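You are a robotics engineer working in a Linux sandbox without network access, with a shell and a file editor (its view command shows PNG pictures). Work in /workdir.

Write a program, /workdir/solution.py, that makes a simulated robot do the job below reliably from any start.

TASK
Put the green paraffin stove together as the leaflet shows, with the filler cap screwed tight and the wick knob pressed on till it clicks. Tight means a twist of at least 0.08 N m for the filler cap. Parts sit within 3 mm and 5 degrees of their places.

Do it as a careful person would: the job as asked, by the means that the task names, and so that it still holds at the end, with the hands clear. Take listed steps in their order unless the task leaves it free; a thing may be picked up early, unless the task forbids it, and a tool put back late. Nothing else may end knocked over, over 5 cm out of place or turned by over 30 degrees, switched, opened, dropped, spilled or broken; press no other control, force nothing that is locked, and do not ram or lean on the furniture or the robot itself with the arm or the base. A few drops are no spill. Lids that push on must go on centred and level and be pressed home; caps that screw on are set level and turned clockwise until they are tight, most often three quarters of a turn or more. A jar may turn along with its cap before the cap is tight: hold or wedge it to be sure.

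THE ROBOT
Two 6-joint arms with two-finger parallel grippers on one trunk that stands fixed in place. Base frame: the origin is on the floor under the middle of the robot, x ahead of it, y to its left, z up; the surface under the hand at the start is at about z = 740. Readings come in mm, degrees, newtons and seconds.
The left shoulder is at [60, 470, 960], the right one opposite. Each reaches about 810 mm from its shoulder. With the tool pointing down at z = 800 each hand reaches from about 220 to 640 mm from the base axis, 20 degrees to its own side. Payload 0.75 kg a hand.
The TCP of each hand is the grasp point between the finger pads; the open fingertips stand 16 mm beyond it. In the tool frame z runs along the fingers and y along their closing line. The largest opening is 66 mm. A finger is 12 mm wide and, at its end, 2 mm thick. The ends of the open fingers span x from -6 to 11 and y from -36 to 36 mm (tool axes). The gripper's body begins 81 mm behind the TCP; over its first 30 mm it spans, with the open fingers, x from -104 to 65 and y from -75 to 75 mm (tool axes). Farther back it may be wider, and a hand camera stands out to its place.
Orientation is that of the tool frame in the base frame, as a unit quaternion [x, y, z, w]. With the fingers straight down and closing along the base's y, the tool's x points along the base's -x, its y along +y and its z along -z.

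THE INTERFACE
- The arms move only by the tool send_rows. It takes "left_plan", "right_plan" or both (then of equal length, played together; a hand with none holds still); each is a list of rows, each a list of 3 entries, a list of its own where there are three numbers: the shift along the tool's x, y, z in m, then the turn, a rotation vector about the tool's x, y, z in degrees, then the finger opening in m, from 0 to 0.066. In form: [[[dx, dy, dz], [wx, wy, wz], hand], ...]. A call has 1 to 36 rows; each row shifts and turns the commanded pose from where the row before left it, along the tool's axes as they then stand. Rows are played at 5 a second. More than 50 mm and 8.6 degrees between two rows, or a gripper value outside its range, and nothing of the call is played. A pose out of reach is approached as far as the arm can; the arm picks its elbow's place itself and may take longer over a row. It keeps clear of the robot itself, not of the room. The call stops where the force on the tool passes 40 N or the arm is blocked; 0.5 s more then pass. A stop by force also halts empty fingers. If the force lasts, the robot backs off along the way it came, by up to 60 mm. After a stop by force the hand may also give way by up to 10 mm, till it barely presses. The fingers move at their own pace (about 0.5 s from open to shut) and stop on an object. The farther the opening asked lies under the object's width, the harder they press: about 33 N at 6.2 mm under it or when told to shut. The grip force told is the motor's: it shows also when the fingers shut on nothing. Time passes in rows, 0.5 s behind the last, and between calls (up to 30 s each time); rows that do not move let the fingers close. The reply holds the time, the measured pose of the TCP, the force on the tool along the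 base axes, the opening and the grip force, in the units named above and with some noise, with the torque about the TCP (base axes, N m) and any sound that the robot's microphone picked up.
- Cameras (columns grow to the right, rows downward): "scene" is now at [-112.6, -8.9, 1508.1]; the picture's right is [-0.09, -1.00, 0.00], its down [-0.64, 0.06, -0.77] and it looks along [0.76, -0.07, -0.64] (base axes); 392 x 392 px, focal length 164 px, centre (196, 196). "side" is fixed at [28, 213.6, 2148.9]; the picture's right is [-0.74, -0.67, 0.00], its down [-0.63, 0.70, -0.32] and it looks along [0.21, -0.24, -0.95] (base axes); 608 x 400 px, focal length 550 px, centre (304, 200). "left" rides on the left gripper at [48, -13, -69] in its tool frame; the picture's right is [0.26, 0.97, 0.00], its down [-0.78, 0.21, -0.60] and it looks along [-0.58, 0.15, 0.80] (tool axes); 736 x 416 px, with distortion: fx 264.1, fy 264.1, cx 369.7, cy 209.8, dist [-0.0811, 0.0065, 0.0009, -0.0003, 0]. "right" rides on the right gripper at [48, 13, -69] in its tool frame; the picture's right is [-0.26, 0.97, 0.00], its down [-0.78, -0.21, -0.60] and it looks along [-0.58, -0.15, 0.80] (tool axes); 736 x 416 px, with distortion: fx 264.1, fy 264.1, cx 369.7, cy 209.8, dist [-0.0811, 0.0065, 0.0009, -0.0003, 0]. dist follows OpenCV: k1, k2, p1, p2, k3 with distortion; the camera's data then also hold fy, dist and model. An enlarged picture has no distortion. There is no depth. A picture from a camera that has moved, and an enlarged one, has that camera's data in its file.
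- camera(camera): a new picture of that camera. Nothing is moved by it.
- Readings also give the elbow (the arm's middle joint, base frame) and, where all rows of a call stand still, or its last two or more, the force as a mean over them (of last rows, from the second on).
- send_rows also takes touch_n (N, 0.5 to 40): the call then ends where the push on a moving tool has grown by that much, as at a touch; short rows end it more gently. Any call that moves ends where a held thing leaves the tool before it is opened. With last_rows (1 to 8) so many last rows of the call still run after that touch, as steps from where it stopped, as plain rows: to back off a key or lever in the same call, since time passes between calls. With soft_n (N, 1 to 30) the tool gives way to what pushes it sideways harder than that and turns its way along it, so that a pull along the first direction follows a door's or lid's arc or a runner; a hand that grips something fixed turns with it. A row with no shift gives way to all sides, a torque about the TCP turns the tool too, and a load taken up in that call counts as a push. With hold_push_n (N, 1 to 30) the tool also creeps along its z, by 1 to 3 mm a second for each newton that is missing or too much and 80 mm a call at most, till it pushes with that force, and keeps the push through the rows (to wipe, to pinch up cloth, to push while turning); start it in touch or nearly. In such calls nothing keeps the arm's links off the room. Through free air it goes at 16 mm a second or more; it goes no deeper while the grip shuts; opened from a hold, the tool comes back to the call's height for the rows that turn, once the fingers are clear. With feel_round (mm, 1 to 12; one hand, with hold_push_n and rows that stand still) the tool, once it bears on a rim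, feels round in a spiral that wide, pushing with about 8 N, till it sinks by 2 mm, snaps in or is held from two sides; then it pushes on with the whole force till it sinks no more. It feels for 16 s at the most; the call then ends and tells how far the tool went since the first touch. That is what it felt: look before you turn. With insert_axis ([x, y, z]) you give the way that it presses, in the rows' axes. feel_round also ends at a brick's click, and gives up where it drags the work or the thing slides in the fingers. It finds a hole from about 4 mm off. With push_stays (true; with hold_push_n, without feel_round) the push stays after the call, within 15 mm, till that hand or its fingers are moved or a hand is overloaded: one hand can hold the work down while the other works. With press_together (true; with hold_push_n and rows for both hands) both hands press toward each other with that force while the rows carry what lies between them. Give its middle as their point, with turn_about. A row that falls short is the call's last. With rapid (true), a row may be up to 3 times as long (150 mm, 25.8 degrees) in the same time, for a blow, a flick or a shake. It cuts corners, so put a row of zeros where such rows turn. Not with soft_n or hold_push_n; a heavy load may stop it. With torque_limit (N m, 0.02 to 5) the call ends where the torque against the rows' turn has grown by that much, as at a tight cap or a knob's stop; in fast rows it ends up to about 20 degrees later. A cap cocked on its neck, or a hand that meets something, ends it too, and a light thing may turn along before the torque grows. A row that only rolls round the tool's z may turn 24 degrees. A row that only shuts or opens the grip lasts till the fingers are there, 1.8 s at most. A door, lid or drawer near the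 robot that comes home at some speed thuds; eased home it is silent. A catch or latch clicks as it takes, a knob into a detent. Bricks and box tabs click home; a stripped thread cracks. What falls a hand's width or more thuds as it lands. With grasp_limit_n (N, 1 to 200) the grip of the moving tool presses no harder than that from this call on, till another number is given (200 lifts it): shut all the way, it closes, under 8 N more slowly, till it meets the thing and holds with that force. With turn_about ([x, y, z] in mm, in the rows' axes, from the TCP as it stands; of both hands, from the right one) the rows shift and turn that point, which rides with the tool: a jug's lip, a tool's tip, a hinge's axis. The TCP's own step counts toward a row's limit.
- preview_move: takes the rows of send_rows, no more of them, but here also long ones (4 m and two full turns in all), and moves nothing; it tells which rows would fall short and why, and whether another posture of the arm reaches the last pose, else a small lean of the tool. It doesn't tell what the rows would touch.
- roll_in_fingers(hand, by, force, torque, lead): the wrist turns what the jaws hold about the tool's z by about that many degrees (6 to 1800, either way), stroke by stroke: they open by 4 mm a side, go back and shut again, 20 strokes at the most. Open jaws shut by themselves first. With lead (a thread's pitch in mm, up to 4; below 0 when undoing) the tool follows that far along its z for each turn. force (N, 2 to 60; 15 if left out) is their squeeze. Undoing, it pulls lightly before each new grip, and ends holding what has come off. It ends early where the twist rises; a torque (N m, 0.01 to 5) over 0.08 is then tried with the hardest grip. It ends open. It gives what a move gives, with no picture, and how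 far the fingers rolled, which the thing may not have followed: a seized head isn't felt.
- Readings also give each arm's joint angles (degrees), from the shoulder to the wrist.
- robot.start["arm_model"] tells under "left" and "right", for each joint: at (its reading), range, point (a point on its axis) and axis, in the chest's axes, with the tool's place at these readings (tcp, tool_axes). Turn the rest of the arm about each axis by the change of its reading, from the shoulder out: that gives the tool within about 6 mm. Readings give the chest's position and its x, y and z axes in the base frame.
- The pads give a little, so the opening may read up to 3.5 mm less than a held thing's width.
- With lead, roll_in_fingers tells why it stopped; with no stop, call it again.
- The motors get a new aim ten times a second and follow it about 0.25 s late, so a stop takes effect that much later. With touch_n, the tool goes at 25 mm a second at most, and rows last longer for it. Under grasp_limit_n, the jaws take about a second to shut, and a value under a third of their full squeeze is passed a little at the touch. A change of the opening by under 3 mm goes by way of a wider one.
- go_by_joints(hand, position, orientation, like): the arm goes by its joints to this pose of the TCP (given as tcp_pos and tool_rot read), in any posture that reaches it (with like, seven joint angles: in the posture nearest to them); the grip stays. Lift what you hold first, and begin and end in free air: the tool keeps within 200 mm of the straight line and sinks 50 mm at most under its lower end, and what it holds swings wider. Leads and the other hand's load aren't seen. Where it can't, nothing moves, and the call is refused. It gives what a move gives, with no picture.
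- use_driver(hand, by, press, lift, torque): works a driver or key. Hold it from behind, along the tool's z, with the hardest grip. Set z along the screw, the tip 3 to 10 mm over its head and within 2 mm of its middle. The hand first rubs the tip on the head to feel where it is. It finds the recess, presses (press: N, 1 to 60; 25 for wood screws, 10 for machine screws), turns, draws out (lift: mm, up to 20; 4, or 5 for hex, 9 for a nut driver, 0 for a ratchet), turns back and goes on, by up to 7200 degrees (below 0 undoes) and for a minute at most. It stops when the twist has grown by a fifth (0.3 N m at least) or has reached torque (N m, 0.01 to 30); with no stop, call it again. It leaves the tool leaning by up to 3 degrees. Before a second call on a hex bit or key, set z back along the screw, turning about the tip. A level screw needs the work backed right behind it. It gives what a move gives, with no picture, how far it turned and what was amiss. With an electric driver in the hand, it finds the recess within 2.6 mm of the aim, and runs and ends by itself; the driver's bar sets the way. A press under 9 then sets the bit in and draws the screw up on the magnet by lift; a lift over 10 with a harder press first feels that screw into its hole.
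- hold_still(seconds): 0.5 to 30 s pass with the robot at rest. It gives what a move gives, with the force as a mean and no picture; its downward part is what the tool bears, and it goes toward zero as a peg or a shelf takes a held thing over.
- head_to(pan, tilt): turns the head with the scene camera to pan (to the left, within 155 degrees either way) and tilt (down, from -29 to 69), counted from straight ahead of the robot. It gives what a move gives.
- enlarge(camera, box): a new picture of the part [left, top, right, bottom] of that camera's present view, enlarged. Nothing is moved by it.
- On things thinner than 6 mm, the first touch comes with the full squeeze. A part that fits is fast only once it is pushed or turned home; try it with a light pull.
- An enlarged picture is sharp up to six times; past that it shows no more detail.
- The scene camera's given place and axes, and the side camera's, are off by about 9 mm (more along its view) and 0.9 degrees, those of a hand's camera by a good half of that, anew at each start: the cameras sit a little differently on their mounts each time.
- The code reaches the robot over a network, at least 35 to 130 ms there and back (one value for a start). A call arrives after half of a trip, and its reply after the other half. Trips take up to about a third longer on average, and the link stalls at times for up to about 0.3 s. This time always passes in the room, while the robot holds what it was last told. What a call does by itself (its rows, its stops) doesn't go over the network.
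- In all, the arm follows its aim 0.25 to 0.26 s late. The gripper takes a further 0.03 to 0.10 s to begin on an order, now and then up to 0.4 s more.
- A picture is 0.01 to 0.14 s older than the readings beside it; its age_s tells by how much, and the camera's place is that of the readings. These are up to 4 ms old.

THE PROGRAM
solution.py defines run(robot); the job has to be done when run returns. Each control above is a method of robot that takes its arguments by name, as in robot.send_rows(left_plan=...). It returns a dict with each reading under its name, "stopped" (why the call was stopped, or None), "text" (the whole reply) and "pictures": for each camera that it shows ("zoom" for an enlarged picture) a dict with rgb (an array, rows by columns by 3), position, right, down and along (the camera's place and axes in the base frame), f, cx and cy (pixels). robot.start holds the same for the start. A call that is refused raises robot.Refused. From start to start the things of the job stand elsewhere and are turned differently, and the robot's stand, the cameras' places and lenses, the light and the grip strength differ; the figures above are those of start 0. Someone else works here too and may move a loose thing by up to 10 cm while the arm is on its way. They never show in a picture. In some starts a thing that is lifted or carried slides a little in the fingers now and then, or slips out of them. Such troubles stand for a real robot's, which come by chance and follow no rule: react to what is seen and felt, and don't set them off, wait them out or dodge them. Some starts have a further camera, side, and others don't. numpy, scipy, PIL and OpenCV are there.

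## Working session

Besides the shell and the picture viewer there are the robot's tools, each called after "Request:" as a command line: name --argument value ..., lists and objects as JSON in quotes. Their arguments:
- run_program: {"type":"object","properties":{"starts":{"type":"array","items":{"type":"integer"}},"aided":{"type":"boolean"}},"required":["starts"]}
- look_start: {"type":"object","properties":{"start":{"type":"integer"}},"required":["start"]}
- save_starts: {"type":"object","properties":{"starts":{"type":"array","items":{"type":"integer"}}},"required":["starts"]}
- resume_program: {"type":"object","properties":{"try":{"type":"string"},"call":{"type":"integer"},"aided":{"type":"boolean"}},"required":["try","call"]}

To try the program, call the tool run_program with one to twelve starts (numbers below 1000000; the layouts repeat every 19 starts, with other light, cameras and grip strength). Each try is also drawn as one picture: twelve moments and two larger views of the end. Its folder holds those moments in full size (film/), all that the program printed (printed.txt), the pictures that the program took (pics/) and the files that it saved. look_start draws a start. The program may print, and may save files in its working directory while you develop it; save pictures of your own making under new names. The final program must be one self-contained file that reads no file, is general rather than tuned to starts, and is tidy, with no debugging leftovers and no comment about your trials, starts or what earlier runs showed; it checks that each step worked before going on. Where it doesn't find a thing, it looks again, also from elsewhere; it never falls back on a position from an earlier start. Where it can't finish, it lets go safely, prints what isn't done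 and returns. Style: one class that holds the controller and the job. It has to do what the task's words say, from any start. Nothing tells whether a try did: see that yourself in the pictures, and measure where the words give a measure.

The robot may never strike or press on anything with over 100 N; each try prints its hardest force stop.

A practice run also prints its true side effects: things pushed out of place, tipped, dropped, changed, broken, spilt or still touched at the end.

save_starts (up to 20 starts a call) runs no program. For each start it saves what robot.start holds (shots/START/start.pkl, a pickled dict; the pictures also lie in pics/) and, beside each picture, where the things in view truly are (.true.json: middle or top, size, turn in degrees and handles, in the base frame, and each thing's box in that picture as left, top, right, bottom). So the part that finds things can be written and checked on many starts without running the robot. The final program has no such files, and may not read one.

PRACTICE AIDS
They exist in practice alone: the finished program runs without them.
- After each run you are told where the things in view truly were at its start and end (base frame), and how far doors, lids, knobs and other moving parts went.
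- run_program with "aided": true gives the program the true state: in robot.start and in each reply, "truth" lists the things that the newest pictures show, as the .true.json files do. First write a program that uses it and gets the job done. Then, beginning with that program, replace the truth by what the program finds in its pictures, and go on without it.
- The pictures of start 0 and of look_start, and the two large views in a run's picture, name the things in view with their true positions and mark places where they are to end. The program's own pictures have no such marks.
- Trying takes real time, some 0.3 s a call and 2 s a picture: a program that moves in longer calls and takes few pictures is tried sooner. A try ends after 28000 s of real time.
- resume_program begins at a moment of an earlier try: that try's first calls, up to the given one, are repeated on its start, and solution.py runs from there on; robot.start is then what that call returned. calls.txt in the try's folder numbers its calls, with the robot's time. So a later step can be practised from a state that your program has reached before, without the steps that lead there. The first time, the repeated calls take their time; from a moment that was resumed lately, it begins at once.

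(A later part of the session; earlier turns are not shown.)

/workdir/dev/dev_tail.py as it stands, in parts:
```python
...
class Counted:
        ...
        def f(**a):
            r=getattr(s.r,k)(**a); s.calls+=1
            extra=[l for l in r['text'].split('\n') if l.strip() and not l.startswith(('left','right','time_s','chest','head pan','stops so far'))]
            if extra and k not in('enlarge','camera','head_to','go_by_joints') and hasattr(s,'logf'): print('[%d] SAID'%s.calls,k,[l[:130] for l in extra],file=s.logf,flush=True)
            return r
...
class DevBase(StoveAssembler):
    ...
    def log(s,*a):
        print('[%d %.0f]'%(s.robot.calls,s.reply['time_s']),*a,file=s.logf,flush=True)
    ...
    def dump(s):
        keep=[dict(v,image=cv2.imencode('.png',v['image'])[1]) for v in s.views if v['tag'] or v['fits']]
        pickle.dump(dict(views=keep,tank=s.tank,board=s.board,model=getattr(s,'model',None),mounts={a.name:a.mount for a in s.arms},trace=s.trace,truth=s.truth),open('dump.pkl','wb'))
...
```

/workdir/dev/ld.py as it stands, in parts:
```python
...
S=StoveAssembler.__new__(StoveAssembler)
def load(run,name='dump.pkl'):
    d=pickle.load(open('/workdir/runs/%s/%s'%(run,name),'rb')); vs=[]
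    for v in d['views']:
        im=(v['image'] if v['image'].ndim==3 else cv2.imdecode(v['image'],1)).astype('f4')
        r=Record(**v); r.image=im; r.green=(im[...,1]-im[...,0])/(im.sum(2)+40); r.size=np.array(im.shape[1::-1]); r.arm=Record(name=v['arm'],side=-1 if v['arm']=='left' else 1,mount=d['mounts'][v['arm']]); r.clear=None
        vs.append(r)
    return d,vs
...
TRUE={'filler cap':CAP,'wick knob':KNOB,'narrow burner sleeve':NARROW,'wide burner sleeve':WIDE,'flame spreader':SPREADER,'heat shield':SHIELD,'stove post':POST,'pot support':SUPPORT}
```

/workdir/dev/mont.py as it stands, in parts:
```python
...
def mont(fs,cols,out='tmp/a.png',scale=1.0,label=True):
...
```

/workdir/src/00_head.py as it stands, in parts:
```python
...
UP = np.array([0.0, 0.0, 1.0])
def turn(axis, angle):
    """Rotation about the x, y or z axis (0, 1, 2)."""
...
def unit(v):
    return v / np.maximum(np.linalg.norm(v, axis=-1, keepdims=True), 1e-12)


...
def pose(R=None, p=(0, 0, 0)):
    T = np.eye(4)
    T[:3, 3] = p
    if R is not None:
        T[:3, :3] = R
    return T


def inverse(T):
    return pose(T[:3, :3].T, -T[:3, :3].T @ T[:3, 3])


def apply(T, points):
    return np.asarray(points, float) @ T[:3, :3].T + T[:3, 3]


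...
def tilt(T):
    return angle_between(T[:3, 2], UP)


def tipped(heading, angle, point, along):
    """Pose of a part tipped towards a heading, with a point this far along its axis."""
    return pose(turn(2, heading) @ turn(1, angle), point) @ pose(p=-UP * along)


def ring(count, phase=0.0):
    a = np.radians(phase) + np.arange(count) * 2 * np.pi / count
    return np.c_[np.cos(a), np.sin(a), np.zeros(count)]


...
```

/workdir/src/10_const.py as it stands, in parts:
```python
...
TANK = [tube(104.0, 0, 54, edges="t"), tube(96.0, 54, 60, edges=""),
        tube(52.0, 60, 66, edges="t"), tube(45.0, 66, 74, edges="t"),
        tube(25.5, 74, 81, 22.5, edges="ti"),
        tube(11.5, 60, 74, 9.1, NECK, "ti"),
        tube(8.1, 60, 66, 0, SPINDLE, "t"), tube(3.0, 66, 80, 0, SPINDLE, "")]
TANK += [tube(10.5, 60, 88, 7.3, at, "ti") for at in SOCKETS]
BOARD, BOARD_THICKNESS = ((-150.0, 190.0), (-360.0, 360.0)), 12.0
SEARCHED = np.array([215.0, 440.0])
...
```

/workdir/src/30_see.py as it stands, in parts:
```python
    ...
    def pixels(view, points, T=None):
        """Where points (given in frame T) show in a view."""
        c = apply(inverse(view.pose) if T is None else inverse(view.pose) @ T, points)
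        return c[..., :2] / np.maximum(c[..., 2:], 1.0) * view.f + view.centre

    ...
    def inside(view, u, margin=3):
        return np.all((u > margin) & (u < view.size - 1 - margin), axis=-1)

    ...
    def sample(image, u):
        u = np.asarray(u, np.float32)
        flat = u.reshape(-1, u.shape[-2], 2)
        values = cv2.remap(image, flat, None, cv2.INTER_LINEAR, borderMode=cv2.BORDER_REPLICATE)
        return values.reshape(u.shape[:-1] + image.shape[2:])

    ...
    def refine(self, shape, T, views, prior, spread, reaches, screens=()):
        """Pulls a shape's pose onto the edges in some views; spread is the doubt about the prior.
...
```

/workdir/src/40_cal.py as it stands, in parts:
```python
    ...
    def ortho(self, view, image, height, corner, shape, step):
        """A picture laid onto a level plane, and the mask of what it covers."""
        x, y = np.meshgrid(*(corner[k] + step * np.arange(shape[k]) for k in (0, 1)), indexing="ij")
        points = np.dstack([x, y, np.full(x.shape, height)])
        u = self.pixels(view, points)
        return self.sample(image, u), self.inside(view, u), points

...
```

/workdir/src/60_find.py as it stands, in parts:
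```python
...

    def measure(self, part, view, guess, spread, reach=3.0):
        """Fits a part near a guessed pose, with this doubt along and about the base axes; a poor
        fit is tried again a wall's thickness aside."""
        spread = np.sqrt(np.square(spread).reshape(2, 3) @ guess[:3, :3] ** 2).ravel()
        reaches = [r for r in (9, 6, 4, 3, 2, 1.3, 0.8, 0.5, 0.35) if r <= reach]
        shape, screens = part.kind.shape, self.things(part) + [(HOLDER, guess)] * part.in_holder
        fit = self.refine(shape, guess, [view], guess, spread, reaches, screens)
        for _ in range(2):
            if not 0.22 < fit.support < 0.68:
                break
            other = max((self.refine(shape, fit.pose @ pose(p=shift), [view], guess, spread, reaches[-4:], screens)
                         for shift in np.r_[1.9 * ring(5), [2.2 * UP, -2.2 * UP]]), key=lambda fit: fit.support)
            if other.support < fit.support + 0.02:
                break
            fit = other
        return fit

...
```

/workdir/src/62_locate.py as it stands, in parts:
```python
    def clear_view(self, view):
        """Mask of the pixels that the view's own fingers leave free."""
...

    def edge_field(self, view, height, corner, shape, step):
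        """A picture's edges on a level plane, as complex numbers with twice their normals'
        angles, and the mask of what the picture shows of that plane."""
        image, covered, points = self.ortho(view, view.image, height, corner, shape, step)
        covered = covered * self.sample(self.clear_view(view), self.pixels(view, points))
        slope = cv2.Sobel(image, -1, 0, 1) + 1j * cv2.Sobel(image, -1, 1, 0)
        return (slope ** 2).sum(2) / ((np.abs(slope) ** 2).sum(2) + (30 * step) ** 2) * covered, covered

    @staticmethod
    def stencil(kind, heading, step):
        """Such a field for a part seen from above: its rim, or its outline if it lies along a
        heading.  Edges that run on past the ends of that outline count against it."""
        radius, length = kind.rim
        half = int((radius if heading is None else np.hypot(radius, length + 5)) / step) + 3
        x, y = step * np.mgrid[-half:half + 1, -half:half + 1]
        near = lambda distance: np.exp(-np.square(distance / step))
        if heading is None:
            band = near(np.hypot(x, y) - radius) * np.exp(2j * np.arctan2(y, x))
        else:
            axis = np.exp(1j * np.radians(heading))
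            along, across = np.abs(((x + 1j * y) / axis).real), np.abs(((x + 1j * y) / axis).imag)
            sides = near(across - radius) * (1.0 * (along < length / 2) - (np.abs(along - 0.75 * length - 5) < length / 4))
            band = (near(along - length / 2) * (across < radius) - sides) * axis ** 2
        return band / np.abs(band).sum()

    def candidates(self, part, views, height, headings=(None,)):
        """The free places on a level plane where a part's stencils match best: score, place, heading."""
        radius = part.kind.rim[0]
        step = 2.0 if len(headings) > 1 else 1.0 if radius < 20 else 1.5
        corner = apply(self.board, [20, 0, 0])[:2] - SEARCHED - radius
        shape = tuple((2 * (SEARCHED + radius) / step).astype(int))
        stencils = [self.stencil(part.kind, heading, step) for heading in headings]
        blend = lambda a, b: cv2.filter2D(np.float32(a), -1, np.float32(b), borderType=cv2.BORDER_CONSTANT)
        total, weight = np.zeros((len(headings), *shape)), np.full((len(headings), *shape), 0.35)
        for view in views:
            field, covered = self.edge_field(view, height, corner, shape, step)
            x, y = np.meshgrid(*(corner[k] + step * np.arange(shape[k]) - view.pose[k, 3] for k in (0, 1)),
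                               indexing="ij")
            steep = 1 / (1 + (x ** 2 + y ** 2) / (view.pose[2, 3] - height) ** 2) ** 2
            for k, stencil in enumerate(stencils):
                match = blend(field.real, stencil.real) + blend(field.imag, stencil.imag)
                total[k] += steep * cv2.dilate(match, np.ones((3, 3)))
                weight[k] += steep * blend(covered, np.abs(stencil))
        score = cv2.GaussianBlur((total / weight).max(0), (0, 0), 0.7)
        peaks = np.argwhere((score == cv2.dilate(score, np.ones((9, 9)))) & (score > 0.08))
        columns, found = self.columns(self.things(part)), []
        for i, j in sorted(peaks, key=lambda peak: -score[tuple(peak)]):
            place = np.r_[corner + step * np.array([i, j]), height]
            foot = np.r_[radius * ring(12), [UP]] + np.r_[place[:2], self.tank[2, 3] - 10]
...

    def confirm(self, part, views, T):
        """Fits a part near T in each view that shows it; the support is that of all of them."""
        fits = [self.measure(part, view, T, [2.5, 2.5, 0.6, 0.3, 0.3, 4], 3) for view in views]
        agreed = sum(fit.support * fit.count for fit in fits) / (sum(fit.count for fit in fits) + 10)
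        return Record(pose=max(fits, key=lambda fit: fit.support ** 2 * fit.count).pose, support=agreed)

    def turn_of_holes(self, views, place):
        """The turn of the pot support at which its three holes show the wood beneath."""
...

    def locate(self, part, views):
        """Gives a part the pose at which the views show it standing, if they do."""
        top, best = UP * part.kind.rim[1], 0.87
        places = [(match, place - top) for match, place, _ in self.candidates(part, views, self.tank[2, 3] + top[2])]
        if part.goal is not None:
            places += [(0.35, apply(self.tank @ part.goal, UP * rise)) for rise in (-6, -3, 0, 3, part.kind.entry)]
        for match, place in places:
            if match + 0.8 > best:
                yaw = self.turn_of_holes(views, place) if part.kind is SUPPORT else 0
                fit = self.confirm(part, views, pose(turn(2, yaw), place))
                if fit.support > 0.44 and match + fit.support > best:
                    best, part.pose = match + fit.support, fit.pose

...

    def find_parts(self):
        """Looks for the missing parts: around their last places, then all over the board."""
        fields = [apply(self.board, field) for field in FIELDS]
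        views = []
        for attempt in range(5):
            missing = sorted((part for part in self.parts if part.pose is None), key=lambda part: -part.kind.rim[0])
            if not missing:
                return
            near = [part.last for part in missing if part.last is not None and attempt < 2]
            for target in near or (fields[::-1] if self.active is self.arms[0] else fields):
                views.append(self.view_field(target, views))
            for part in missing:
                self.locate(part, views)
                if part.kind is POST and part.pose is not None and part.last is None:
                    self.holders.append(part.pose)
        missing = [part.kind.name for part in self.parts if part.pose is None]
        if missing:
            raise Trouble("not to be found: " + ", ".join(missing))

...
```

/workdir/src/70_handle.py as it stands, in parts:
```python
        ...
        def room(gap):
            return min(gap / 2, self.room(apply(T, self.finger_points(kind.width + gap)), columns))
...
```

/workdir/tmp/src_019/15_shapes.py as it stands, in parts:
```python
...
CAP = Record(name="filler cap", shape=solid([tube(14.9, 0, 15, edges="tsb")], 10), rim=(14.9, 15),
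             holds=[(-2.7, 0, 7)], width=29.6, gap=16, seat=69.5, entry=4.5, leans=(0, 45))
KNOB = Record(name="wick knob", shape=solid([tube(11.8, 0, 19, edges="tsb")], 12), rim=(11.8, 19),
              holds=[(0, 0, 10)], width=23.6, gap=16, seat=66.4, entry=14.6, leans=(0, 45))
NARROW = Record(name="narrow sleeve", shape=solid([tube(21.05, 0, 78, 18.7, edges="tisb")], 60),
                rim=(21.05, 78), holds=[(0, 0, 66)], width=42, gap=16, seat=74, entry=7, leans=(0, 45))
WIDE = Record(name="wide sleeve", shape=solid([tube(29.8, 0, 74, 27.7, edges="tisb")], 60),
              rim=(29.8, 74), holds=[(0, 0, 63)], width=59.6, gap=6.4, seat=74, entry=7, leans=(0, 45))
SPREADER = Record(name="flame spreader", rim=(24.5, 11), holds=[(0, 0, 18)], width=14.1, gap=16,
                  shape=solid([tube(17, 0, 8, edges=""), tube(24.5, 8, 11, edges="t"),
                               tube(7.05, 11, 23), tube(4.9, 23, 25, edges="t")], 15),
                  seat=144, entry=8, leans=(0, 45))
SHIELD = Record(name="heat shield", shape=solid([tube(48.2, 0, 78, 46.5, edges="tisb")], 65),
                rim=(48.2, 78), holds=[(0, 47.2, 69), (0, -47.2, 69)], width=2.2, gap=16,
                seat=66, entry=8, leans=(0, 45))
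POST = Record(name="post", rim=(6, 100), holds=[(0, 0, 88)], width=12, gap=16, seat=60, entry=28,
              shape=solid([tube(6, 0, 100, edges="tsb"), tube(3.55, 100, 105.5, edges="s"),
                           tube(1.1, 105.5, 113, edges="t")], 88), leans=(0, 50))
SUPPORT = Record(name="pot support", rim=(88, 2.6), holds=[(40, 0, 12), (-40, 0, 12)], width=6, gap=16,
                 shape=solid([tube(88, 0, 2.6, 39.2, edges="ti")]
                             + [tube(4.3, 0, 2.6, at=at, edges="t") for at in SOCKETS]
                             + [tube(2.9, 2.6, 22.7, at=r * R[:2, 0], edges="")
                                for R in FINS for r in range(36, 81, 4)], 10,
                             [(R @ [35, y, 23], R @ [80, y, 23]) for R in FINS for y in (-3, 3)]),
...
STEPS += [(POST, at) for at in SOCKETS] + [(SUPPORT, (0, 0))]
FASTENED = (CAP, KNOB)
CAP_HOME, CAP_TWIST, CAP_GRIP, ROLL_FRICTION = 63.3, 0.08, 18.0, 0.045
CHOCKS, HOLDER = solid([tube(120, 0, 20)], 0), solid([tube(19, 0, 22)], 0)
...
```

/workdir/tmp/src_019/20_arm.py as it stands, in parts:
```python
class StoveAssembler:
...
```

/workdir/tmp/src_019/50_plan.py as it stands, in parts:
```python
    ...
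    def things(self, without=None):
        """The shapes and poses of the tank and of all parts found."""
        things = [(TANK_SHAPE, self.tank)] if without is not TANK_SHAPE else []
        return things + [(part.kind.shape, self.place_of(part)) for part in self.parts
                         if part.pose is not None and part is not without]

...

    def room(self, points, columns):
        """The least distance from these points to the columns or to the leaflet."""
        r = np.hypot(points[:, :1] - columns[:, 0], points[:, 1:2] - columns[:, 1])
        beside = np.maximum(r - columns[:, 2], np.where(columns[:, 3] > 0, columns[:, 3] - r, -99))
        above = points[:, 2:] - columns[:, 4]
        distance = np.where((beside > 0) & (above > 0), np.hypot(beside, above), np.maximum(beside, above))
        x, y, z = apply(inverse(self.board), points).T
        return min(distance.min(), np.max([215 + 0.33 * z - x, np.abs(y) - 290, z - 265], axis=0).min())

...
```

```bash
cd /workdir; cat dev/e8.py; cat dev/mont.py; ls runs | tail -12; python3 - <<'E'
import pickle
st=pickle.load(open('shots/0/start.pkl','rb'))
for j in st['arm_model']['left']['joints'] if 'joints' in st['arm_model']['left'] else st['arm_model']['left'].items(): print(j)
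import glob
for r in sorted(glob.glob('runs/020*')):
    d=pickle.load(open(r+'/dump.pkl','rb')); tr=d['truth']['end']
    print(r,[(t['name'][:8],[round(c) for c in t['centre']],t['tilt']) for t in tr if t['tilt']>10])
E
```

```text
def run(robot):
    key=np.array([v for a in('left','right') for v in robot.start['pictures'][a]['position']])
    n=next((n for n,p in PRESETS.items() if np.abs(key-p['key']).max()<0.5),None)
    s=DevBase(robot); s.log('preset',n)
    jobs={0:[(6,3,80),(2,4,90),(1,8,80),(0,8,80),(4,8,80),(3,4,90)],
          3:[(6,20,20),(2,35,25),(1,45,30),(0,50,30),(4,50,30),(7,5,40)],
          9:[(0,85,15),(1,85,12),(4,80,15),(2,85,6),(6,60,6),(3,80,6)],
          12:[(0,130,20),(1,130,20),(4,130,20),(6,2,100),(5,10,80),(9,15,60)]}[n]
    try:
        s.preset(PRESETS[n]); s.mark('survey')
        for i,tilt,h in jobs:
            part=s.parts[i]; kind=part.kind; s.step=i
            try:
                picks=s.options(part,part.pose,s.way_out(part,part.pose)); col=s.obstacles(part); best=None
                spots=[]
                for x in range(-90,131,20):
                    for y in range(-290,291,20):
                        p=apply(s.board,[x,y,0]); r=s.room(p[None],col*[1,1,1,0,1]); spots.append((-min(r,90)+abs(y)/10,p))
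                spots=[p for _,p in sorted(spots,key=lambda t:t[0])[:12:2]]
                for p in spots:
                  for way in picks.values():
                    if way.lean%15: continue
                    G=s.grasp(way.hold,0 if kind is not SUPPORT else way.heading,way.lean)
                    for a in range(0,360,20):
                      for sign in (1,-1):
                        P=pose(turn(2,a)@turn(1,sign*tilt)); P[:3,3]=p-P[:3,:3]@(UP*kind.rim[1]/2); P[2,3]+=p[2]+h-apply(P,s.hull(kind))[:,2].min()
                        c=s.strain(way.arm,kind,P@G,10,col)+way.cost
                        if c<np.inf and (best is None or c<best[0]): best=(c,way,P@G,P,p)
                  if best: break
                if best is None: s.log('no way',kind.name); continue
                _,way,T,P,p=best; arm=way.arm; s.pick(part,way); s.travel(arm,s.reach(arm,T))
                arm.opening=FULL_OPENING; s.follow(arm,s.raised(arm,s.joints(arm),40),rest=8); arm.held=None; part.pose=pose(p=p)
                s.follow(arm,s.raised(arm,s.joints(arm),60))
                s.log('DROPPED',kind.name,tilt,h,'over',p)
            except Trouble as t: s.log('TROUBLE',t); s.active.held=None
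        s.mark('dropped'); truth={}
        class Spy:
            def __init__(x,r): x.r=r
            def __getattr__(x,k): return getattr(x.r,k)
            def enlarge(x,**a):
                r=x.r.enlarge(**a)
                for t in r.get('truth',[]):
                    if t['name'] in TRUE: truth[t['name'],tuple(np.round(np.array(t['centre'])/8))]=t
                return r
        s.robot=Spy(s.robot)
        for i,_,_ in jobs: s.lose(s.parts[i])
        views=[]
        for k in range(2):
            fields=[apply(s.board,f) for f in FIELDS]
            for t in (fields[::-1] if s.active is s.arms[0] else fields): views.append(s.view_field(t,views))
        for t in truth.values(): s.log('TRUE',{k:v for k,v in t.items() if k!='box'})
        s.truth=dict(start=s.truth,end=list(truth.values()))
    except Exception: print(traceback.format_exc()[-700:]); s.log(traceback.format_exc())
    s.dump()
import sys,glob
from PIL import Image, ImageDraw
def mont(fs,cols,out='tmp/a.png',scale=1.0,label=True):
    ims=[Image.open(f).convert('RGB') if isinstance(f,str) else Image.fromarray(f) for f in fs]
    ims=[i.resize((int(i.width*scale),int(i.height*scale)),Image.LANCZOS) for i in ims]
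    w=max(i.width for i in ims);h=max(i.height for i in ims)
    W=Image.new('RGB',(w*cols,h*((len(ims)+cols-1)//cols)))
    for k,i in enumerate(ims):
        if label and isinstance(fs[k],str): ImageDraw.Draw(i).text((2,2),fs[k].split('/')[-1],fill=(255,255,0))
        W.paste(i,((k%cols)*w,(k//cols)*h))
    W.save(out)
if __name__=='__main__':
    mont(sys.argv[3:],int(sys.argv[1]),scale=float(sys.argv[2]))
018_start12
018_start7
018_start9
019_start21
019_start24
019_start29
019_start35
019_start37
020_start0
020_start12
020_start3
020_start9
('at', [55.91, 37.05, 0.0, 44.23, 0.15, 99.61, 55.79])
('range', [[-175.0, 175.0], [-104.0, 70.0], [0.0, 0.0], [2.0, 178.0], [-175.0, 175.0], [-105.0, 126.0], [-175.0, 175.0]])
('point', [[60.0, 470.0, -48.1], [60.0, 470.0, 0.0], [60.0, 470.0, 0.0], [188.0, 281.0, 203.6], [298.8, 117.3, 233.9], [354.2, 35.4, 249.1], [353.0, 36.6, 144.3]])
('axis', [[0.0, 0.0, -1.0], [0.8281, 0.5605, 0.0], [0.0, 0.0, 0.0], [0.8281, 0.5605, 0.0], [-0.5541, 0.8186, -0.1516], [0.8283, 0.5602, -0.0025], [0.0108, -0.0114, 0.9999]])
('slides', [False, False, False, False, False, False, False])
('tcp', [352.1, 37.7, 49.3])
('tool_axes', [[-0.9999, 0.0016, 0.01], [0.0017, 0.9999, 0.0114], [-0.01, 0.0114, -0.9999]])
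runs/020_start0 [('narrow b', [297, 210, 773], 90), ('wide bur', [304, 309, 782], 90)]
runs/020_start12 [('stove po', [548, -297, 758], 90)]
runs/020_start3 [('narrow b', [563, 250, 773], 90), ('stove po', [519, -68, 758], 90)]
runs/020_start9 [('narrow b', [461, 53, 773], 90), ('wide bur', [393, 459, 782], 90), ('stove po', [588, 140, 758], 90), ('wick kno', [380, 79, 764], 88)]
```

```bash
cd /workdir; cat > tmp/v1.py <<'E'
exec(open('dev/ld.py').read())
ims=[]
for run in ('020_start0','020_start3','020_start9'):
    d,vs=load(run); tr=d['truth']; off=d['tank'][:3,3]-[*next(t for t in tr['start'] if t['name']=='stove tank')['centre'][:2],752]
    for t in tr['end']:
        if t['tilt']>10 and 'bur' in t['name']:
            c=np.array(t['centre'])+off; r=[]
            for v in vs:
                if v.tag:
                    u=S.pixels(v,c[None])[0]
                    if S.inside(v,u,40): r.append((np.linalg.norm(c-v.pose[:3,3])/v.f,v,u))
            for _,v,u in sorted(r,key=lambda x:x[0])[:3]:
                h=70*v.f/np.linalg.norm(c-v.pose[:3,3]); M=np.array([[h/130,0,u[0]-h],[0,h/130,u[1]-h]])
                ims.append(np.clip(cv2.warpAffine(v.image,M,(260,260),flags=cv2.WARP_INVERSE_MAP|cv2.INTER_LINEAR),0,255).astype('u1'))
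mont(ims,5)
E
python3 tmp/v1.py
```

```text
(no output)
```

View /workdir/tmp/a.png

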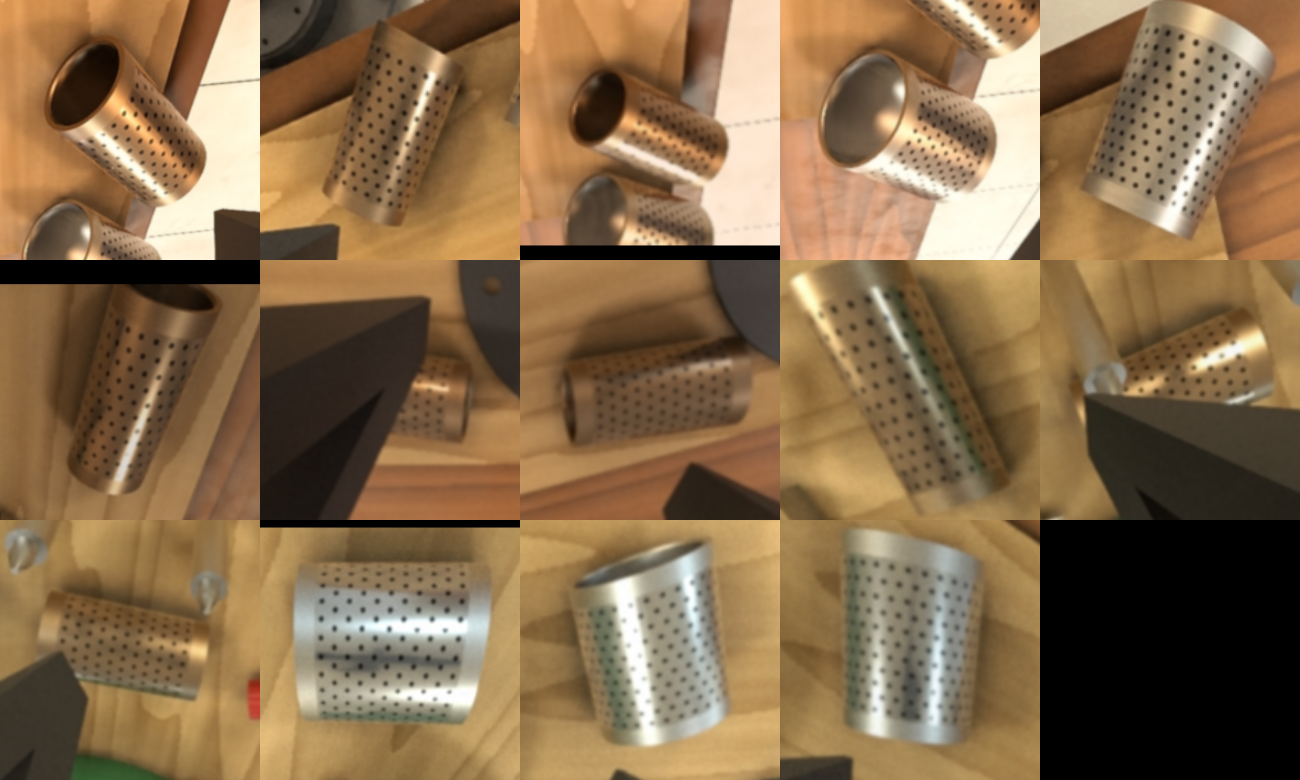

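```bash
cd /workdir; cat > tmp/v2.py <<'E'
exec(open('dev/ld.py').read())
ims=[]
for run in ('020_start0','020_start3','020_start9'):
    d,vs=load(run); tr=d['truth']; S.tank=S.board=d['tank']; off=d['tank'][:3,3]-[*next(t for t in tr['start'] if t['name']=='stove tank')['centre'][:2],752]
    step=1.0; corner=apply(S.board,[20,0,0])[:2]-SEARCHED-30; shape=tuple((2*(SEARCHED+30)/step).astype(int)); tot=np.zeros(shape); W=np.full(shape,0.35)
    for v in [v for v in vs if v.tag][:9]:
        h=S.tank[2,3]+38
        im,cov,pts=S.ortho(v,v.image,h,corner,shape,step); cov=cov*S.sample(S.clear_view(v),S.pixels(v,pts))
        g=cv2.GaussianBlur(np.log(im.sum(2)+30),(0,0),0.8)
        xx,yy,xy=(cv2.Sobel(g,-1,a,b)/4 for a,b in((2,0),(0,2),(1,1)))
        r=np.maximum((xx+yy)/2-np.hypot((xx-yy)/2,xy),0); r=cv2.dilate(r,np.ones((5,5))); r=r**2/(r**2+0.012**2)
        st=1/(1+((pts[...,:2]-v.pose[:2,3])**2).sum(2)/(v.pose[2,3]-h)**2)**2
        tot+=st*cov*r; W+=st*cov
    im=np.dstack([np.clip(tot/W*300,0,255).astype('u1')]*3).copy()
    for t in tr['end']:
        if t['tilt']>10 and 'bur' in t['name']:
            c=(np.array(t['centre'])+off)[:2]-corner; cv2.circle(im,(int(c[1]),int(c[0])),3,(255,0,0),-1)
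    ims.append(im)
mont(ims,2,scale=0.75)
E
python3 tmp/v2.py
```

```text
(no output)
```

View /workdir/tmp/a.png

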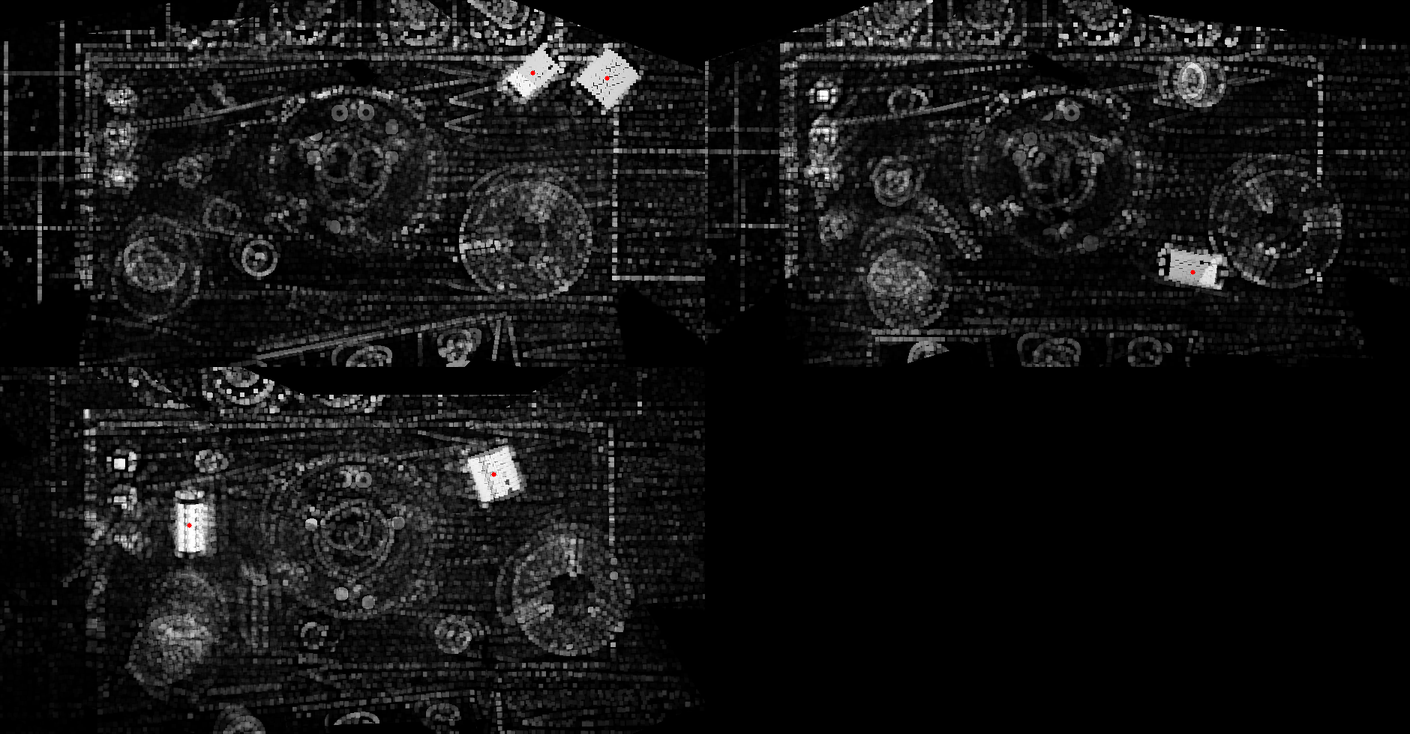

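```bash
cd /workdir; python3 - <<'E'
import re
s=open('src/62_locate.py').read()
a=s.index('    def edge_field'); b=s.index('    def confirm'); c=s.index('    def locate(self'); 
new1='''    @staticmethod
    def edge_field(image, step):
        """A picture's edges, as complex numbers with twice their normals' angles."""
        slope = cv2.Sobel(image, -1, 0, 1) + 1j * cv2.Sobel(image, -1, 1, 0)
        return (slope ** 2).sum(2) / ((np.abs(slope) ** 2).sum(2) + (30 * step) ** 2)

    @staticmethod
    def dot_field(image):
        """How much each place of a picture, at 1 mm a pixel, looks perforated."""
        shade = cv2.GaussianBlur(np.log(image.sum(2) + 30), (0, 0), 0.8)
        xx, yy, xy = (cv2.Sobel(shade, -1, *order) / 8 for order in ((2, 0), (0, 2), (1, 1)))
        pit = cv2.dilate(np.maximum(xx + yy - np.hypot(xx - yy, 2 * xy), 0), np.ones((5, 5)))
        return pit ** 2 / (pit ** 2 + 0.012 ** 2)

    @staticmethod
    def stencil(kind, heading, step):
        """Such a field for a part seen from above: its rim; or, if it lies along a heading, its
        perforation or its sides.  What runs on beyond the part counts against it."""
        radius, length = kind.rim
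        half = int((radius if heading is None else np.hypot(radius + 8, length + 5)) / step) + 3
        x, y = step * np.mgrid[-half:half + 1, -half:half + 1]
        near = lambda distance: np.exp(-np.square(distance / step))
        if heading is None:
            band = near(np.hypot(x, y) - radius) * np.exp(2j * np.arctan2(y, x))
            return band / np.abs(band).sum()
        axis = np.exp(1j * np.radians(heading))
        along, across = np.abs(((x + 1j * y) / axis).real), np.abs(((x + 1j * y) / axis).imag)
        if kind in PERFORATED:
            beyond = np.maximum(along - length / 2 + 9, across - radius + 1)
            inner, outer = beyond < 0, np.abs(beyond - 5) < 3
            return inner / inner.sum() - 0.7 * outer / outer.sum()
        inner, outer = along < length / 2, np.abs(along - 0.75 * length - 5) < length / 4
        return near(across - radius) * (0.7 * outer - inner) * axis ** 2 / (near(across - radius) * inner).sum()

    def candidates(self, part, views, level, lying=False):
        """The free places on a level where a part's stencils match best: match, place, heading."""
        radius, length = part.kind.rim
        dotted, headings = lying and part.kind in PERFORATED, range(0, 180, 6) if lying else [None]
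        step = 1.0 if dotted or radius < 20 else 1.5
        height = level + (1.7 * radius if dotted else radius if lying else length)
        corner = apply(self.board, [20, 0, 0])[:2] - SEARCHED - radius
        shape = tuple((2 * (SEARCHED + radius) / step).astype(int))
        blend = lambda a, b: cv2.filter2D(np.float32(a), -1, np.float32(b), borderType=cv2.BORDER_CONSTANT)
        field, weight = np.zeros(shape, complex), np.zeros(shape)
        for view in views:
            image, covered, points = self.ortho(view, view.image, height, corner, shape, step)
            sight = points - view.pose[:3, 3]
            trust = covered * self.sample(self.clear_view(view), self.pixels(view, points)) * unit(sight)[..., 2] ** 4
            field += trust * (self.dot_field(image) if dotted else self.edge_field(image, step))
            weight += trust
        matches = []
        for stencil in (self.stencil(part.kind, heading, step) for heading in headings):
            match = blend(field.real, stencil.real) + blend(field.imag, stencil.imag)
            matches.append(match / (0.35 + blend(weight, np.abs(stencil) / np.abs(stencil).sum())))
        score = cv2.GaussianBlur(cv2.dilate(np.max(matches, 0), np.ones((3, 3))), (0, 0), 0.7)
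        peaks = np.argwhere((score == cv2.dilate(score, np.ones((9, 9)))) & (score > 0.08))
        columns, found = self.columns(self.things(part)), []
        columns = columns[columns[:, 4] > level + 1]
        for i, j in sorted(peaks, key=lambda peak: -score[tuple(peak)]):
            place = np.r_[corner + step * np.array([i, j]), level]
            foot = place + np.r_[radius * ring(12) * (not lying), [UP]] - 10 * UP
            if len(found) < 10 and self.room(foot, columns) > -4 and abs(self.level_at(place) - level) < 20:
                found.append((score[i, j], place, headings[np.argmax([match[i, j] for match in matches])]))
        return found

'''
open('tmp/62_old.py','w').write(s)
s=s[:a]+new1+s[b:]
open('src/62_locate.py','w').write(s)
s=open('src/15_shapes.py').read()
s=s.replace("FASTENED = (CAP, KNOB)\n","FASTENED, PERFORATED = (CAP, KNOB), (NARROW, WIDE)\n")
open('src/15_shapes.py','w').write(s)
E
cat tmp/src_019/62_locate.py | head -70; ls runs/*/dump.pkl | wc -l;  ls runs/*/dump.pkl | tail -22 | tr '\n' ' '
```

```text
    def clear_view(self, view):
        """Mask of the pixels that the view's own fingers leave free."""
        if view.clear is None:
            u = np.dstack(np.meshgrid(*(np.arange(2, n, 4) for n in view.size)))
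            rays = np.dstack([(u - view.centre) / view.f, np.ones(u.shape[:2])])
            hidden = self.behind_fingers(view, apply(view.pose, 300 * rays.reshape(-1, 3)))
            hidden = cv2.dilate(hidden.reshape(u.shape[:2]).astype(np.float32), np.ones((3, 3)))
            view.clear = 1 - cv2.resize(hidden, tuple(int(n) for n in view.size))
        return view.clear

    def rim_match(self, view, radius, height, corner, shape, step):
        """For each place on a level plane: how well a circle there follows the picture's edges,
        and the share of that circle that the picture shows."""
        image, covered, points = self.ortho(view, view.image, height, corner, shape, step)
        covered = covered * self.sample(self.clear_view(view), self.pixels(view, points))
        slope = cv2.Sobel(image, -1, 0, 1) + 1j * cv2.Sobel(image, -1, 1, 0)
        grain = (slope ** 2).sum(2) / ((np.abs(slope) ** 2).sum(2) + (30 * step) ** 2) * covered
        half = int(radius / step) + 3
        x, y = step * np.mgrid[-half:half + 1, -half:half + 1]
        band = np.exp(-np.square((np.hypot(x, y) - radius) / step))
        circle = band / band.sum() * np.exp(2j * np.arctan2(y, x))
        blend = lambda a, b: cv2.filter2D(np.float32(a), -1, np.float32(b), borderType=cv2.BORDER_CONSTANT)
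        match = blend(grain.real, circle.real) + blend(grain.imag, circle.imag)
        return cv2.dilate(match, np.ones((3, 3))), blend(covered, np.abs(circle))

    def candidates(self, part, views, floor, middle, reach):
        """The likeliest free places, on a level floor around the middle, for a part to stand."""
        radius, height = part.kind.rim
        step = 1.0 if radius < 20 else 1.5
        corner = middle[:2] - reach - radius
        shape = tuple((2 * (reach + radius) / step).astype(int))
        total, weight = np.zeros(shape), np.full(shape, 0.35)
        for view in views:
            match, shown = self.rim_match(view, radius, floor + height, corner, shape, step)
            x, y = np.meshgrid(*(corner[k] + step * np.arange(shape[k]) - view.pose[k, 3] for k in (0, 1)),
                               indexing="ij")
            steep = 1 / (1 + (x ** 2 + y ** 2) / (view.pose[2, 3] - floor - height) ** 2) ** 2
            total, weight = total + steep * match, weight + steep * shown
        score = cv2.GaussianBlur(total / weight, (0, 0), 0.7)
        peaks = np.argwhere((score == cv2.dilate(score, np.ones((9, 9)))) & (score > 0.12))
        columns, places = self.columns(self.things(part)), []
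        for peak in sorted(peaks, key=lambda peak: -score[tuple(peak)]):
            place = np.r_[corner + step * peak, floor]
            if self.room(place + np.r_[radius * ring(12), [UP]] - 10 * UP, columns) > -4 and len(places) < 10:
                places.append((score[tuple(peak)], place))
        return places

    def confirm(self, part, views, T):
        """Fits a part near T in each view that shows it; the support is that of all of them."""
        fits = [self.measure(part, view, T, [2.5, 2.5, 0.6, 0.3, 0.3, 4], 3) for view in views]
        agreed = sum(fit.support * fit.count for fit in fits) / (sum(fit.count for fit in fits) + 10)
        return Record(pose=max(fits, key=lambda fit: fit.support ** 2 * fit.count).pose, support=agreed)

    def turn_of_holes(self, views, place):
        """The turn of the pot support at which its three holes show the wood beneath."""
        total = np.zeros(360)
        for view in views:
            u = self.pixels(view, place + SOCKET_CIRCLE * ring(360) + UP)
            warmth = self.sample(view.image, u[None])[0] @ [1, 0, -1]
            spot = warmth - np.maximum(np.roll(warmth, 7), np.roll(warmth, -7))
            total += np.maximum(spot, 0) * self.inside(view, u)
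        return (total + np.roll(total, 1) + np.roll(total, -1)).reshape(3, 120).sum(0).argmax()

    def locate(self, part, views):
        """Gives a part the pose at which the views show it standing, if they do."""
        middle, reach = apply(self.board, [20, 0, 0]), np.array([200.0, 400.0])
        best = 0.87
        places = self.candidates(part, views, self.tank[2, 3], middle, reach)
        if part.goal is not None:
27
runs/014_start3/dump.pkl runs/016_start0/dump.pkl runs/016_start12/dump.pkl runs/016_start7/dump.pkl runs/016_start9/dump.pkl runs/017_start0/dump.pkl runs/017_start12/dump.pkl runs/017_start3/dump.pkl runs/017_start9/dump.pkl runs/018_start0/dump.pkl runs/018_start12/dump.pkl runs/018_start7/dump.pkl runs/018_start9/dump.pkl runs/019_start21/dump.pkl runs/019_start24/dump.pkl runs/019_start29/dump.pkl runs/019_start35/dump.pkl runs/019_start37/dump.pkl runs/020_start0/dump.pkl runs/020_start12/dump.pkl runs/020_start3/dump.pkl runs/020_start9/dump.pkl 
```

```bash
cd /workdir; python3 - <<'E'
s=open('src/62_locate.py').read()
s=s.replace('''            foot = place + np.r_[radius * ring(12) * (not lying), [UP]] - 10 * UP
            if len(found) < 10 and self.room(foot, columns) > -4 and abs(self.level_at(place) - level) < 20:
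''','''            foot = place + np.r_[radius * ring(12) * (not lying), [UP]] - 10 * UP
            if len(found) < 10 and self.room(foot, columns) > -4 and level in self.levels(place + 8 * ring(4)):
''')
a=s.index('    def locate(self'); b=s.index('    def find_parts')
s=s[:a]+'''    def spot_standing(self, part, views, levels):
        """The fit of a part standing on one of these levels or on its seat, if the views show it so."""
        places = [(match, place) for level in levels for match, place, _ in self.candidates(part, views, level)]
        if part.goal is not None:
            places += [(0.3, apply(self.tank @ part.goal, UP * rise)) for rise in (-6, -3, 0, 3, part.kind.entry)]
        best, found = 0.87, None
        for match, place in sorted(places, key=lambda place: -place[0]):
            if match + 0.8 > best:
                yaw = self.turn_of_holes(views, place) if part.kind is SUPPORT else 0
                fit = self.confirm(part, views, pose(turn(2, yaw), place))
                if fit.support > 0.44 and match + fit.support > best:
                    best, found = match + fit.support, fit
        return found

    def spot_fallen(self, part, views, levels):
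        """The fit of a part lying or leaning on one of these levels, if the views show it so."""
        (radius, length), shape, guesses = part.kind.rim, part.kind.shape, []
        for level in levels:
            for match, place, heading in self.candidates(part, views, level, True)[:3]:
                if match > 0.25:
                    guesses += [(match, tipped(heading + end, 90, place + UP * radius, length / 2), 2)
                                for end in range(0, 360, 90 if part.kind in PERFORATED else 180)]
            for match, place, _ in self.candidates(part, views, level)[:3] if length < 20 else ():
                guesses += [(match, tipped(heading, 25, place + UP * length, length), 10)
                            for heading in range(0, 360, 60)]
        fits = []
        for match, T, doubt in guesses:
            fit = self.refine(shape, T, views, T, self.own_spread(T, [3, 3, doubt / 2, doubt, doubt, 4]),
                              (6, 5, 4, 3, 2, 1.5, 1), self.things(part))
            fits.append((match + fit.support * fit.count / (fit.count + 60), match, fit.pose))
        fits = [(match, self.confirm(part, views, T)) for _, match, T in sorted(fits, key=lambda fit: -fit[0])[:4]]
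        self.dbg = fits
        match, fit = max(fits, key=lambda fit: fit[0] + fit[1].support, default=(0, None))
        return fit if fit and fit.support > 0.4 and match + fit.support > 0.9 else None

    def locate(self, part, views, thorough):
        """Gives a part the pose at which the views show it; a thorough search allows for a fall."""
        levels = self.tank[2, 3] + np.array([0, -BOARD_THICKNESS, DECK] if thorough else [0])
        fits = [self.spot_standing(part, views, levels)]
        if thorough and not (fits[0] and fits[0].support > 0.72):
            fits.append(self.spot_fallen(part, views, levels))
        if any(fits):
            part.pose = max(filter(None, fits), key=lambda fit: fit.support).pose

'''+s[b:]
open('src/62_locate.py','w').write(s)
s=open('src/60_find.py').read()
s=s.replace('''    def measure(self, part, view, guess, spread, reach=3.0):
        """Fits a part near a guessed pose, with this doubt along and about the base axes; a poor
        fit is tried again a wall's thickness aside."""
        spread = np.sqrt(np.square(spread).reshape(2, 3) @ guess[:3, :3] ** 2).ravel()
''','''    @staticmethod
    def own_spread(T, spread):
        """Doubts along and about the base axes, in the axes of T."""
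        return np.sqrt(np.square(spread).reshape(2, 3) @ T[:3, :3] ** 2).ravel()

    def measure(self, part, view, guess, spread, reach=3.0):
        """Fits a part near a guessed pose; a poor fit is tried again a wall's thickness aside."""
        spread = self.own_spread(guess, spread)
''')
open('src/60_find.py','w').write(s)
s=open('src/50_plan.py').read()
s=s.replace('''    def room(self, points, columns):''','''    def levels(self, points):
        """The height of the surface under each point: the tank's deck, the board or the table."""
        flat = apply(inverse(self.board), points)[:, :2]
        off_board = np.any((flat < BOARD[:, 0]) | (flat > BOARD[:, 1]), axis=1)
        on_tank = np.linalg.norm(flat, axis=1) < TANK[1].radius
        return self.tank[2, 3] + DECK * on_tank - BOARD_THICKNESS * off_board

    def room(self, points, columns):''')
open('src/50_plan.py','w').write(s)
s=open('src/10_const.py').read()
s=s.replace("BOARD, BOARD_THICKNESS = ((-150.0, 190.0), (-360.0, 360.0)), 12.0","BOARD, BOARD_THICKNESS, DECK = np.array([[-150.0, 190.0], [-360.0, 360.0]]), 12.0, 60.0")
open('src/10_const.py','w').write(s)
E
cat > dev/chk_find.py <<'E'
exec(open('dev/ld.py').read())
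import time
def cand(self,*a):
    r=StoveAssembler.candidates(self,*a); self.c=r; return r
S.__class__=type('X',(StoveAssembler,),dict(candidates=cand))
for run in sys.argv[1:]:
    d,vs=load(run); t0=time.time()
    sv=[v for v in vs if v.tag][:9]
    S.tank=S.board=d['tank']; S.arms=[]; S.holders=[]; S.parts=[Record(kind=k,pose=None,goal=None,in_holder=k is POST) for k in (SUPPORT,SHIELD,WIDE,SPREADER,NARROW,CAP,KNOB,POST,POST,POST)]
    tk=next(t for t in d['truth'] if t['name']=='stove tank'); off=S.tank[:3,3]-[*tk['centre'][:2],752]; o=[]
    for part in S.parts:
        k=part.kind; S.locate(part,sv,False)
        tr=[np.array(t['centre'][:2])+off[:2] for t in d['truth'] if TRUE.get(t['name']) is k] or [np.zeros(2)]
        r=[(m,S.confirm(part,sv,pose(turn(2,S.turn_of_holes(sv,p) if k is SUPPORT else 0),p)).support,min(np.linalg.norm(p[:2]-x) for x in tr)) for m,p,_ in S.c[:3]]
        good=[x for x in r if x[2]<8]; bad=[x for x in r if x[2]>=8]
        o.append('%s %s|%s%s'%(k.name[:4],'%.2f+%.2f'%max(good,key=lambda x:x[0]+x[1])[:2] if good else '-','%.2f'%max(x[0]+x[1] for x in bad) if bad else '-','' if part.pose is not None else ' MISSED'))
    print(run[4:],'%.0fs'%(time.time()-t0),'; '.join(o),flush=True)
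E
cat > dev/chk_fall.py <<'E'
exec(open('dev/ld.py').read())
import time
N=int(sys.argv[1])
for run in sys.argv[2:]:
    d,vs=load(run); sv=[v for v in vs if v.tag][:N]; tr=d['truth']; tr0=tr['start'] if isinstance(tr,dict) else tr; tr=tr['end'] if isinstance(tr,dict) else tr
    S.tank=S.board=d['tank']; S.arms=[]; S.holders=[]; S.parts=[Record(kind=k,pose=None,goal=None,in_holder=k is POST) for k in (SUPPORT,SHIELD,WIDE,SPREADER,NARROW,CAP,KNOB,POST,POST,POST)]
    off=S.tank[:3,3]-[*next(t for t in tr0 if t['name']=='stove tank')['centre'][:2],752]
    for part in S.parts: S.locate(part,sv,False)
    def err(part,T):
        c=apply(T,UP*max(t.high for t in part.kind.shape.tubes)/2); t=min((t for t in tr if TRUE.get(t['name']) is part.kind),key=lambda t:np.linalg.norm(t['centre']+off-c))
        return np.linalg.norm(t['centre']+off-c),t
    for part in S.parts:
        if part.pose is not None:
            e,t=err(part,part.pose)
            if e>6 or t['tilt']>10: print(run,'WRONG standing',part.kind.name,e,t['tilt']); part.pose=None
    for part in S.parts:
        if part.pose is None:
            S.dbg=[]; part.in_holder=False; t0=time.time(); S.locate(part,sv,True)
            print(run[4:],part.kind.name,'%.0fs'%(time.time()-t0),'FOUND e%.0f t%.0f'%(err(part,part.pose)[0],tilt(part.pose)) if part.pose is not None else 'missed',' | '.join('%.2f+%.2f e%.0f t%.0f/%d h%.0f'%(m,f.support,err(part,f.pose)[0],tilt(f.pose),err(part,f.pose)[1]['tilt'],np.degrees(np.arctan2(f.pose[1,2],f.pose[0,2]))) for m,f in S.dbg),flush=True)
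E
export OMP_NUM_THREADS=1; (python3 dev/chk_find.py 019_start21 019_start24 019_start29 019_start35 019_start37 > tmp/o1.txt 2>&1 &  python3 dev/chk_fall.py 9 020_start0 020_start3 020_start9 020_start12 019_start37 > tmp/o2.txt 2>&1; wait); cat tmp/o1.txt tmp/o2.txt
```

```text
start21 27s pot  0.77+0.72|0.36; heat 0.70+0.69|0.44; wide 0.49+0.70|0.49; flam 0.81+0.69|0.55; narr 0.61+0.75|0.69; fill 0.64+0.87|0.78; wick 0.59+0.80|0.74; post 0.64+0.63|-; post 0.54+0.61|0.47; post 0.48+0.58|0.47
start24 24s pot  0.73+0.74|0.33; heat 0.60+0.75|0.31; wide 0.59+0.83|0.43; flam 0.71+0.66|0.66; narr 0.58+0.82|1.06; fill 0.55+0.85|0.75; wick 0.57+0.79|0.74; post 0.46+0.72|-; post 0.55+0.60|0.64; post 0.45+0.60|0.64
start29 22s pot  0.68+0.70|0.33; heat 0.56+0.71|0.33; wide 0.64+0.90|0.49; flam 0.77+0.71|0.62; narr 0.58+0.74|0.86; fill 0.61+0.89|0.64; wick 0.60+0.79|0.54; post 0.46+0.79|-; post 0.55+0.58|0.63; post 0.37+0.66|0.63
start35 27s pot  0.74+0.73|0.31; heat 0.50+0.75|0.35; wide 0.64+0.75|0.63; flam 0.60+0.66|0.78; narr 0.44+0.72|0.85; fill 0.75+0.83|0.81; wick 0.69+0.85|0.76; post 0.59+0.61|-; post 0.54+0.63|0.66; post 0.44+0.62|0.66
start37 27s pot  0.69+0.71|0.28; heat 0.66+0.71|0.40; wide 0.53+0.78|0.46; flam 0.78+0.72|0.62; narr 0.47+0.74|0.99; fill -|0.82 MISSED; wick 0.62+0.89|0.64; post 0.47+0.72|-; post 0.52+0.66|0.46; post 0.39+0.67|0.47
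start0 wide sleeve 24s FOUND e1 t90 0.57+0.83 e1 t90/90 h136 | 0.57+0.82 e1 t90/90 h-44 | 0.57+0.13 e2 t90/90 h48 | 0.57+0.10 e1 t90/90 h-132
start0 narrow sleeve 25s FOUND e1 t89 0.52+0.70 e1 t89/90 h133 | 0.52+0.65 e1 t90/90 h-47 | 0.46+0.40 e12 t90/90 h133 | 0.46+0.38 e12 t90/90 h-47
start3 narrow sleeve 21s FOUND e2 t90 0.42+0.69 e2 t90/90 h81 | 0.42+0.65 e1 t90/90 h-99 | 0.42+0.14 e4 t91/90 h-13 | 0.42+0.09 e6 t91/90 h167
start3 post 24s FOUND e117 t89 0.66+0.42 e7 t90/90 h-139 | 0.57+0.56 e117 t89/0 h90 | 0.57+0.54 e116 t89/0 h-90 | 0.54+0.52 e147 t89/0 h-92
start9 wide sleeve 19s FOUND e2 t90 0.57+0.66 e2 t90/90 h20 | 0.57+0.65 e1 t92/90 h-161 | 0.57+0.19 e4 t91/90 h111 | 0.57+0.16 e4 t91/90 h-69
start9 narrow sleeve 18s FOUND e3 t89 0.57+0.61 e3 t89/90 h1 | 0.57+0.58 e3 t90/90 h-180 | 0.57+0.14 e5 t90/90 h86 | 0.57+0.12 e5 t90/90 h-93
start9 wick knob 37s FOUND e2 t89 0.90+0.76 e2 t91/88 h19 | 0.90+0.77 e2 t89/88 h-161 | 0.77+0.36 e125 t91/88 h-178 | 0.77+0.37 e125 t89/88 h2
start9 post 23s FOUND e10 t92 0.77+0.43 e10 t92/90 h-1 | 0.66+0.52 e113 t90/0 h-89 | 0.66+0.50 e114 t90/0 h91 | 0.77+0.37 e9 t89/90 h180
start9 post 24s FOUND e8 t92 0.77+0.45 e8 t92/90 h-1 | 0.66+0.52 e113 t90/0 h-89 | 0.77+0.39 e9 t89/90 h180 | 0.66+0.50 e114 t90/0 h91
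start12 post 23s FOUND e118 t91 0.59+0.56 e118 t91/0 h-89 | 0.59+0.55 e119 t91/0 h91 | 0.60+0.55 e113 t89/0 h90 | 0.60+0.54 e112 t89/0 h-89
start37 filler cap 48s missed 0.42+0.51 e2 t27/32 h-34 | 0.65+0.35 e265 t90/32 h93 | 0.65+0.32 e264 t90/32 h-87 | 0.42+0.47 e1 t30/32 h-59
```

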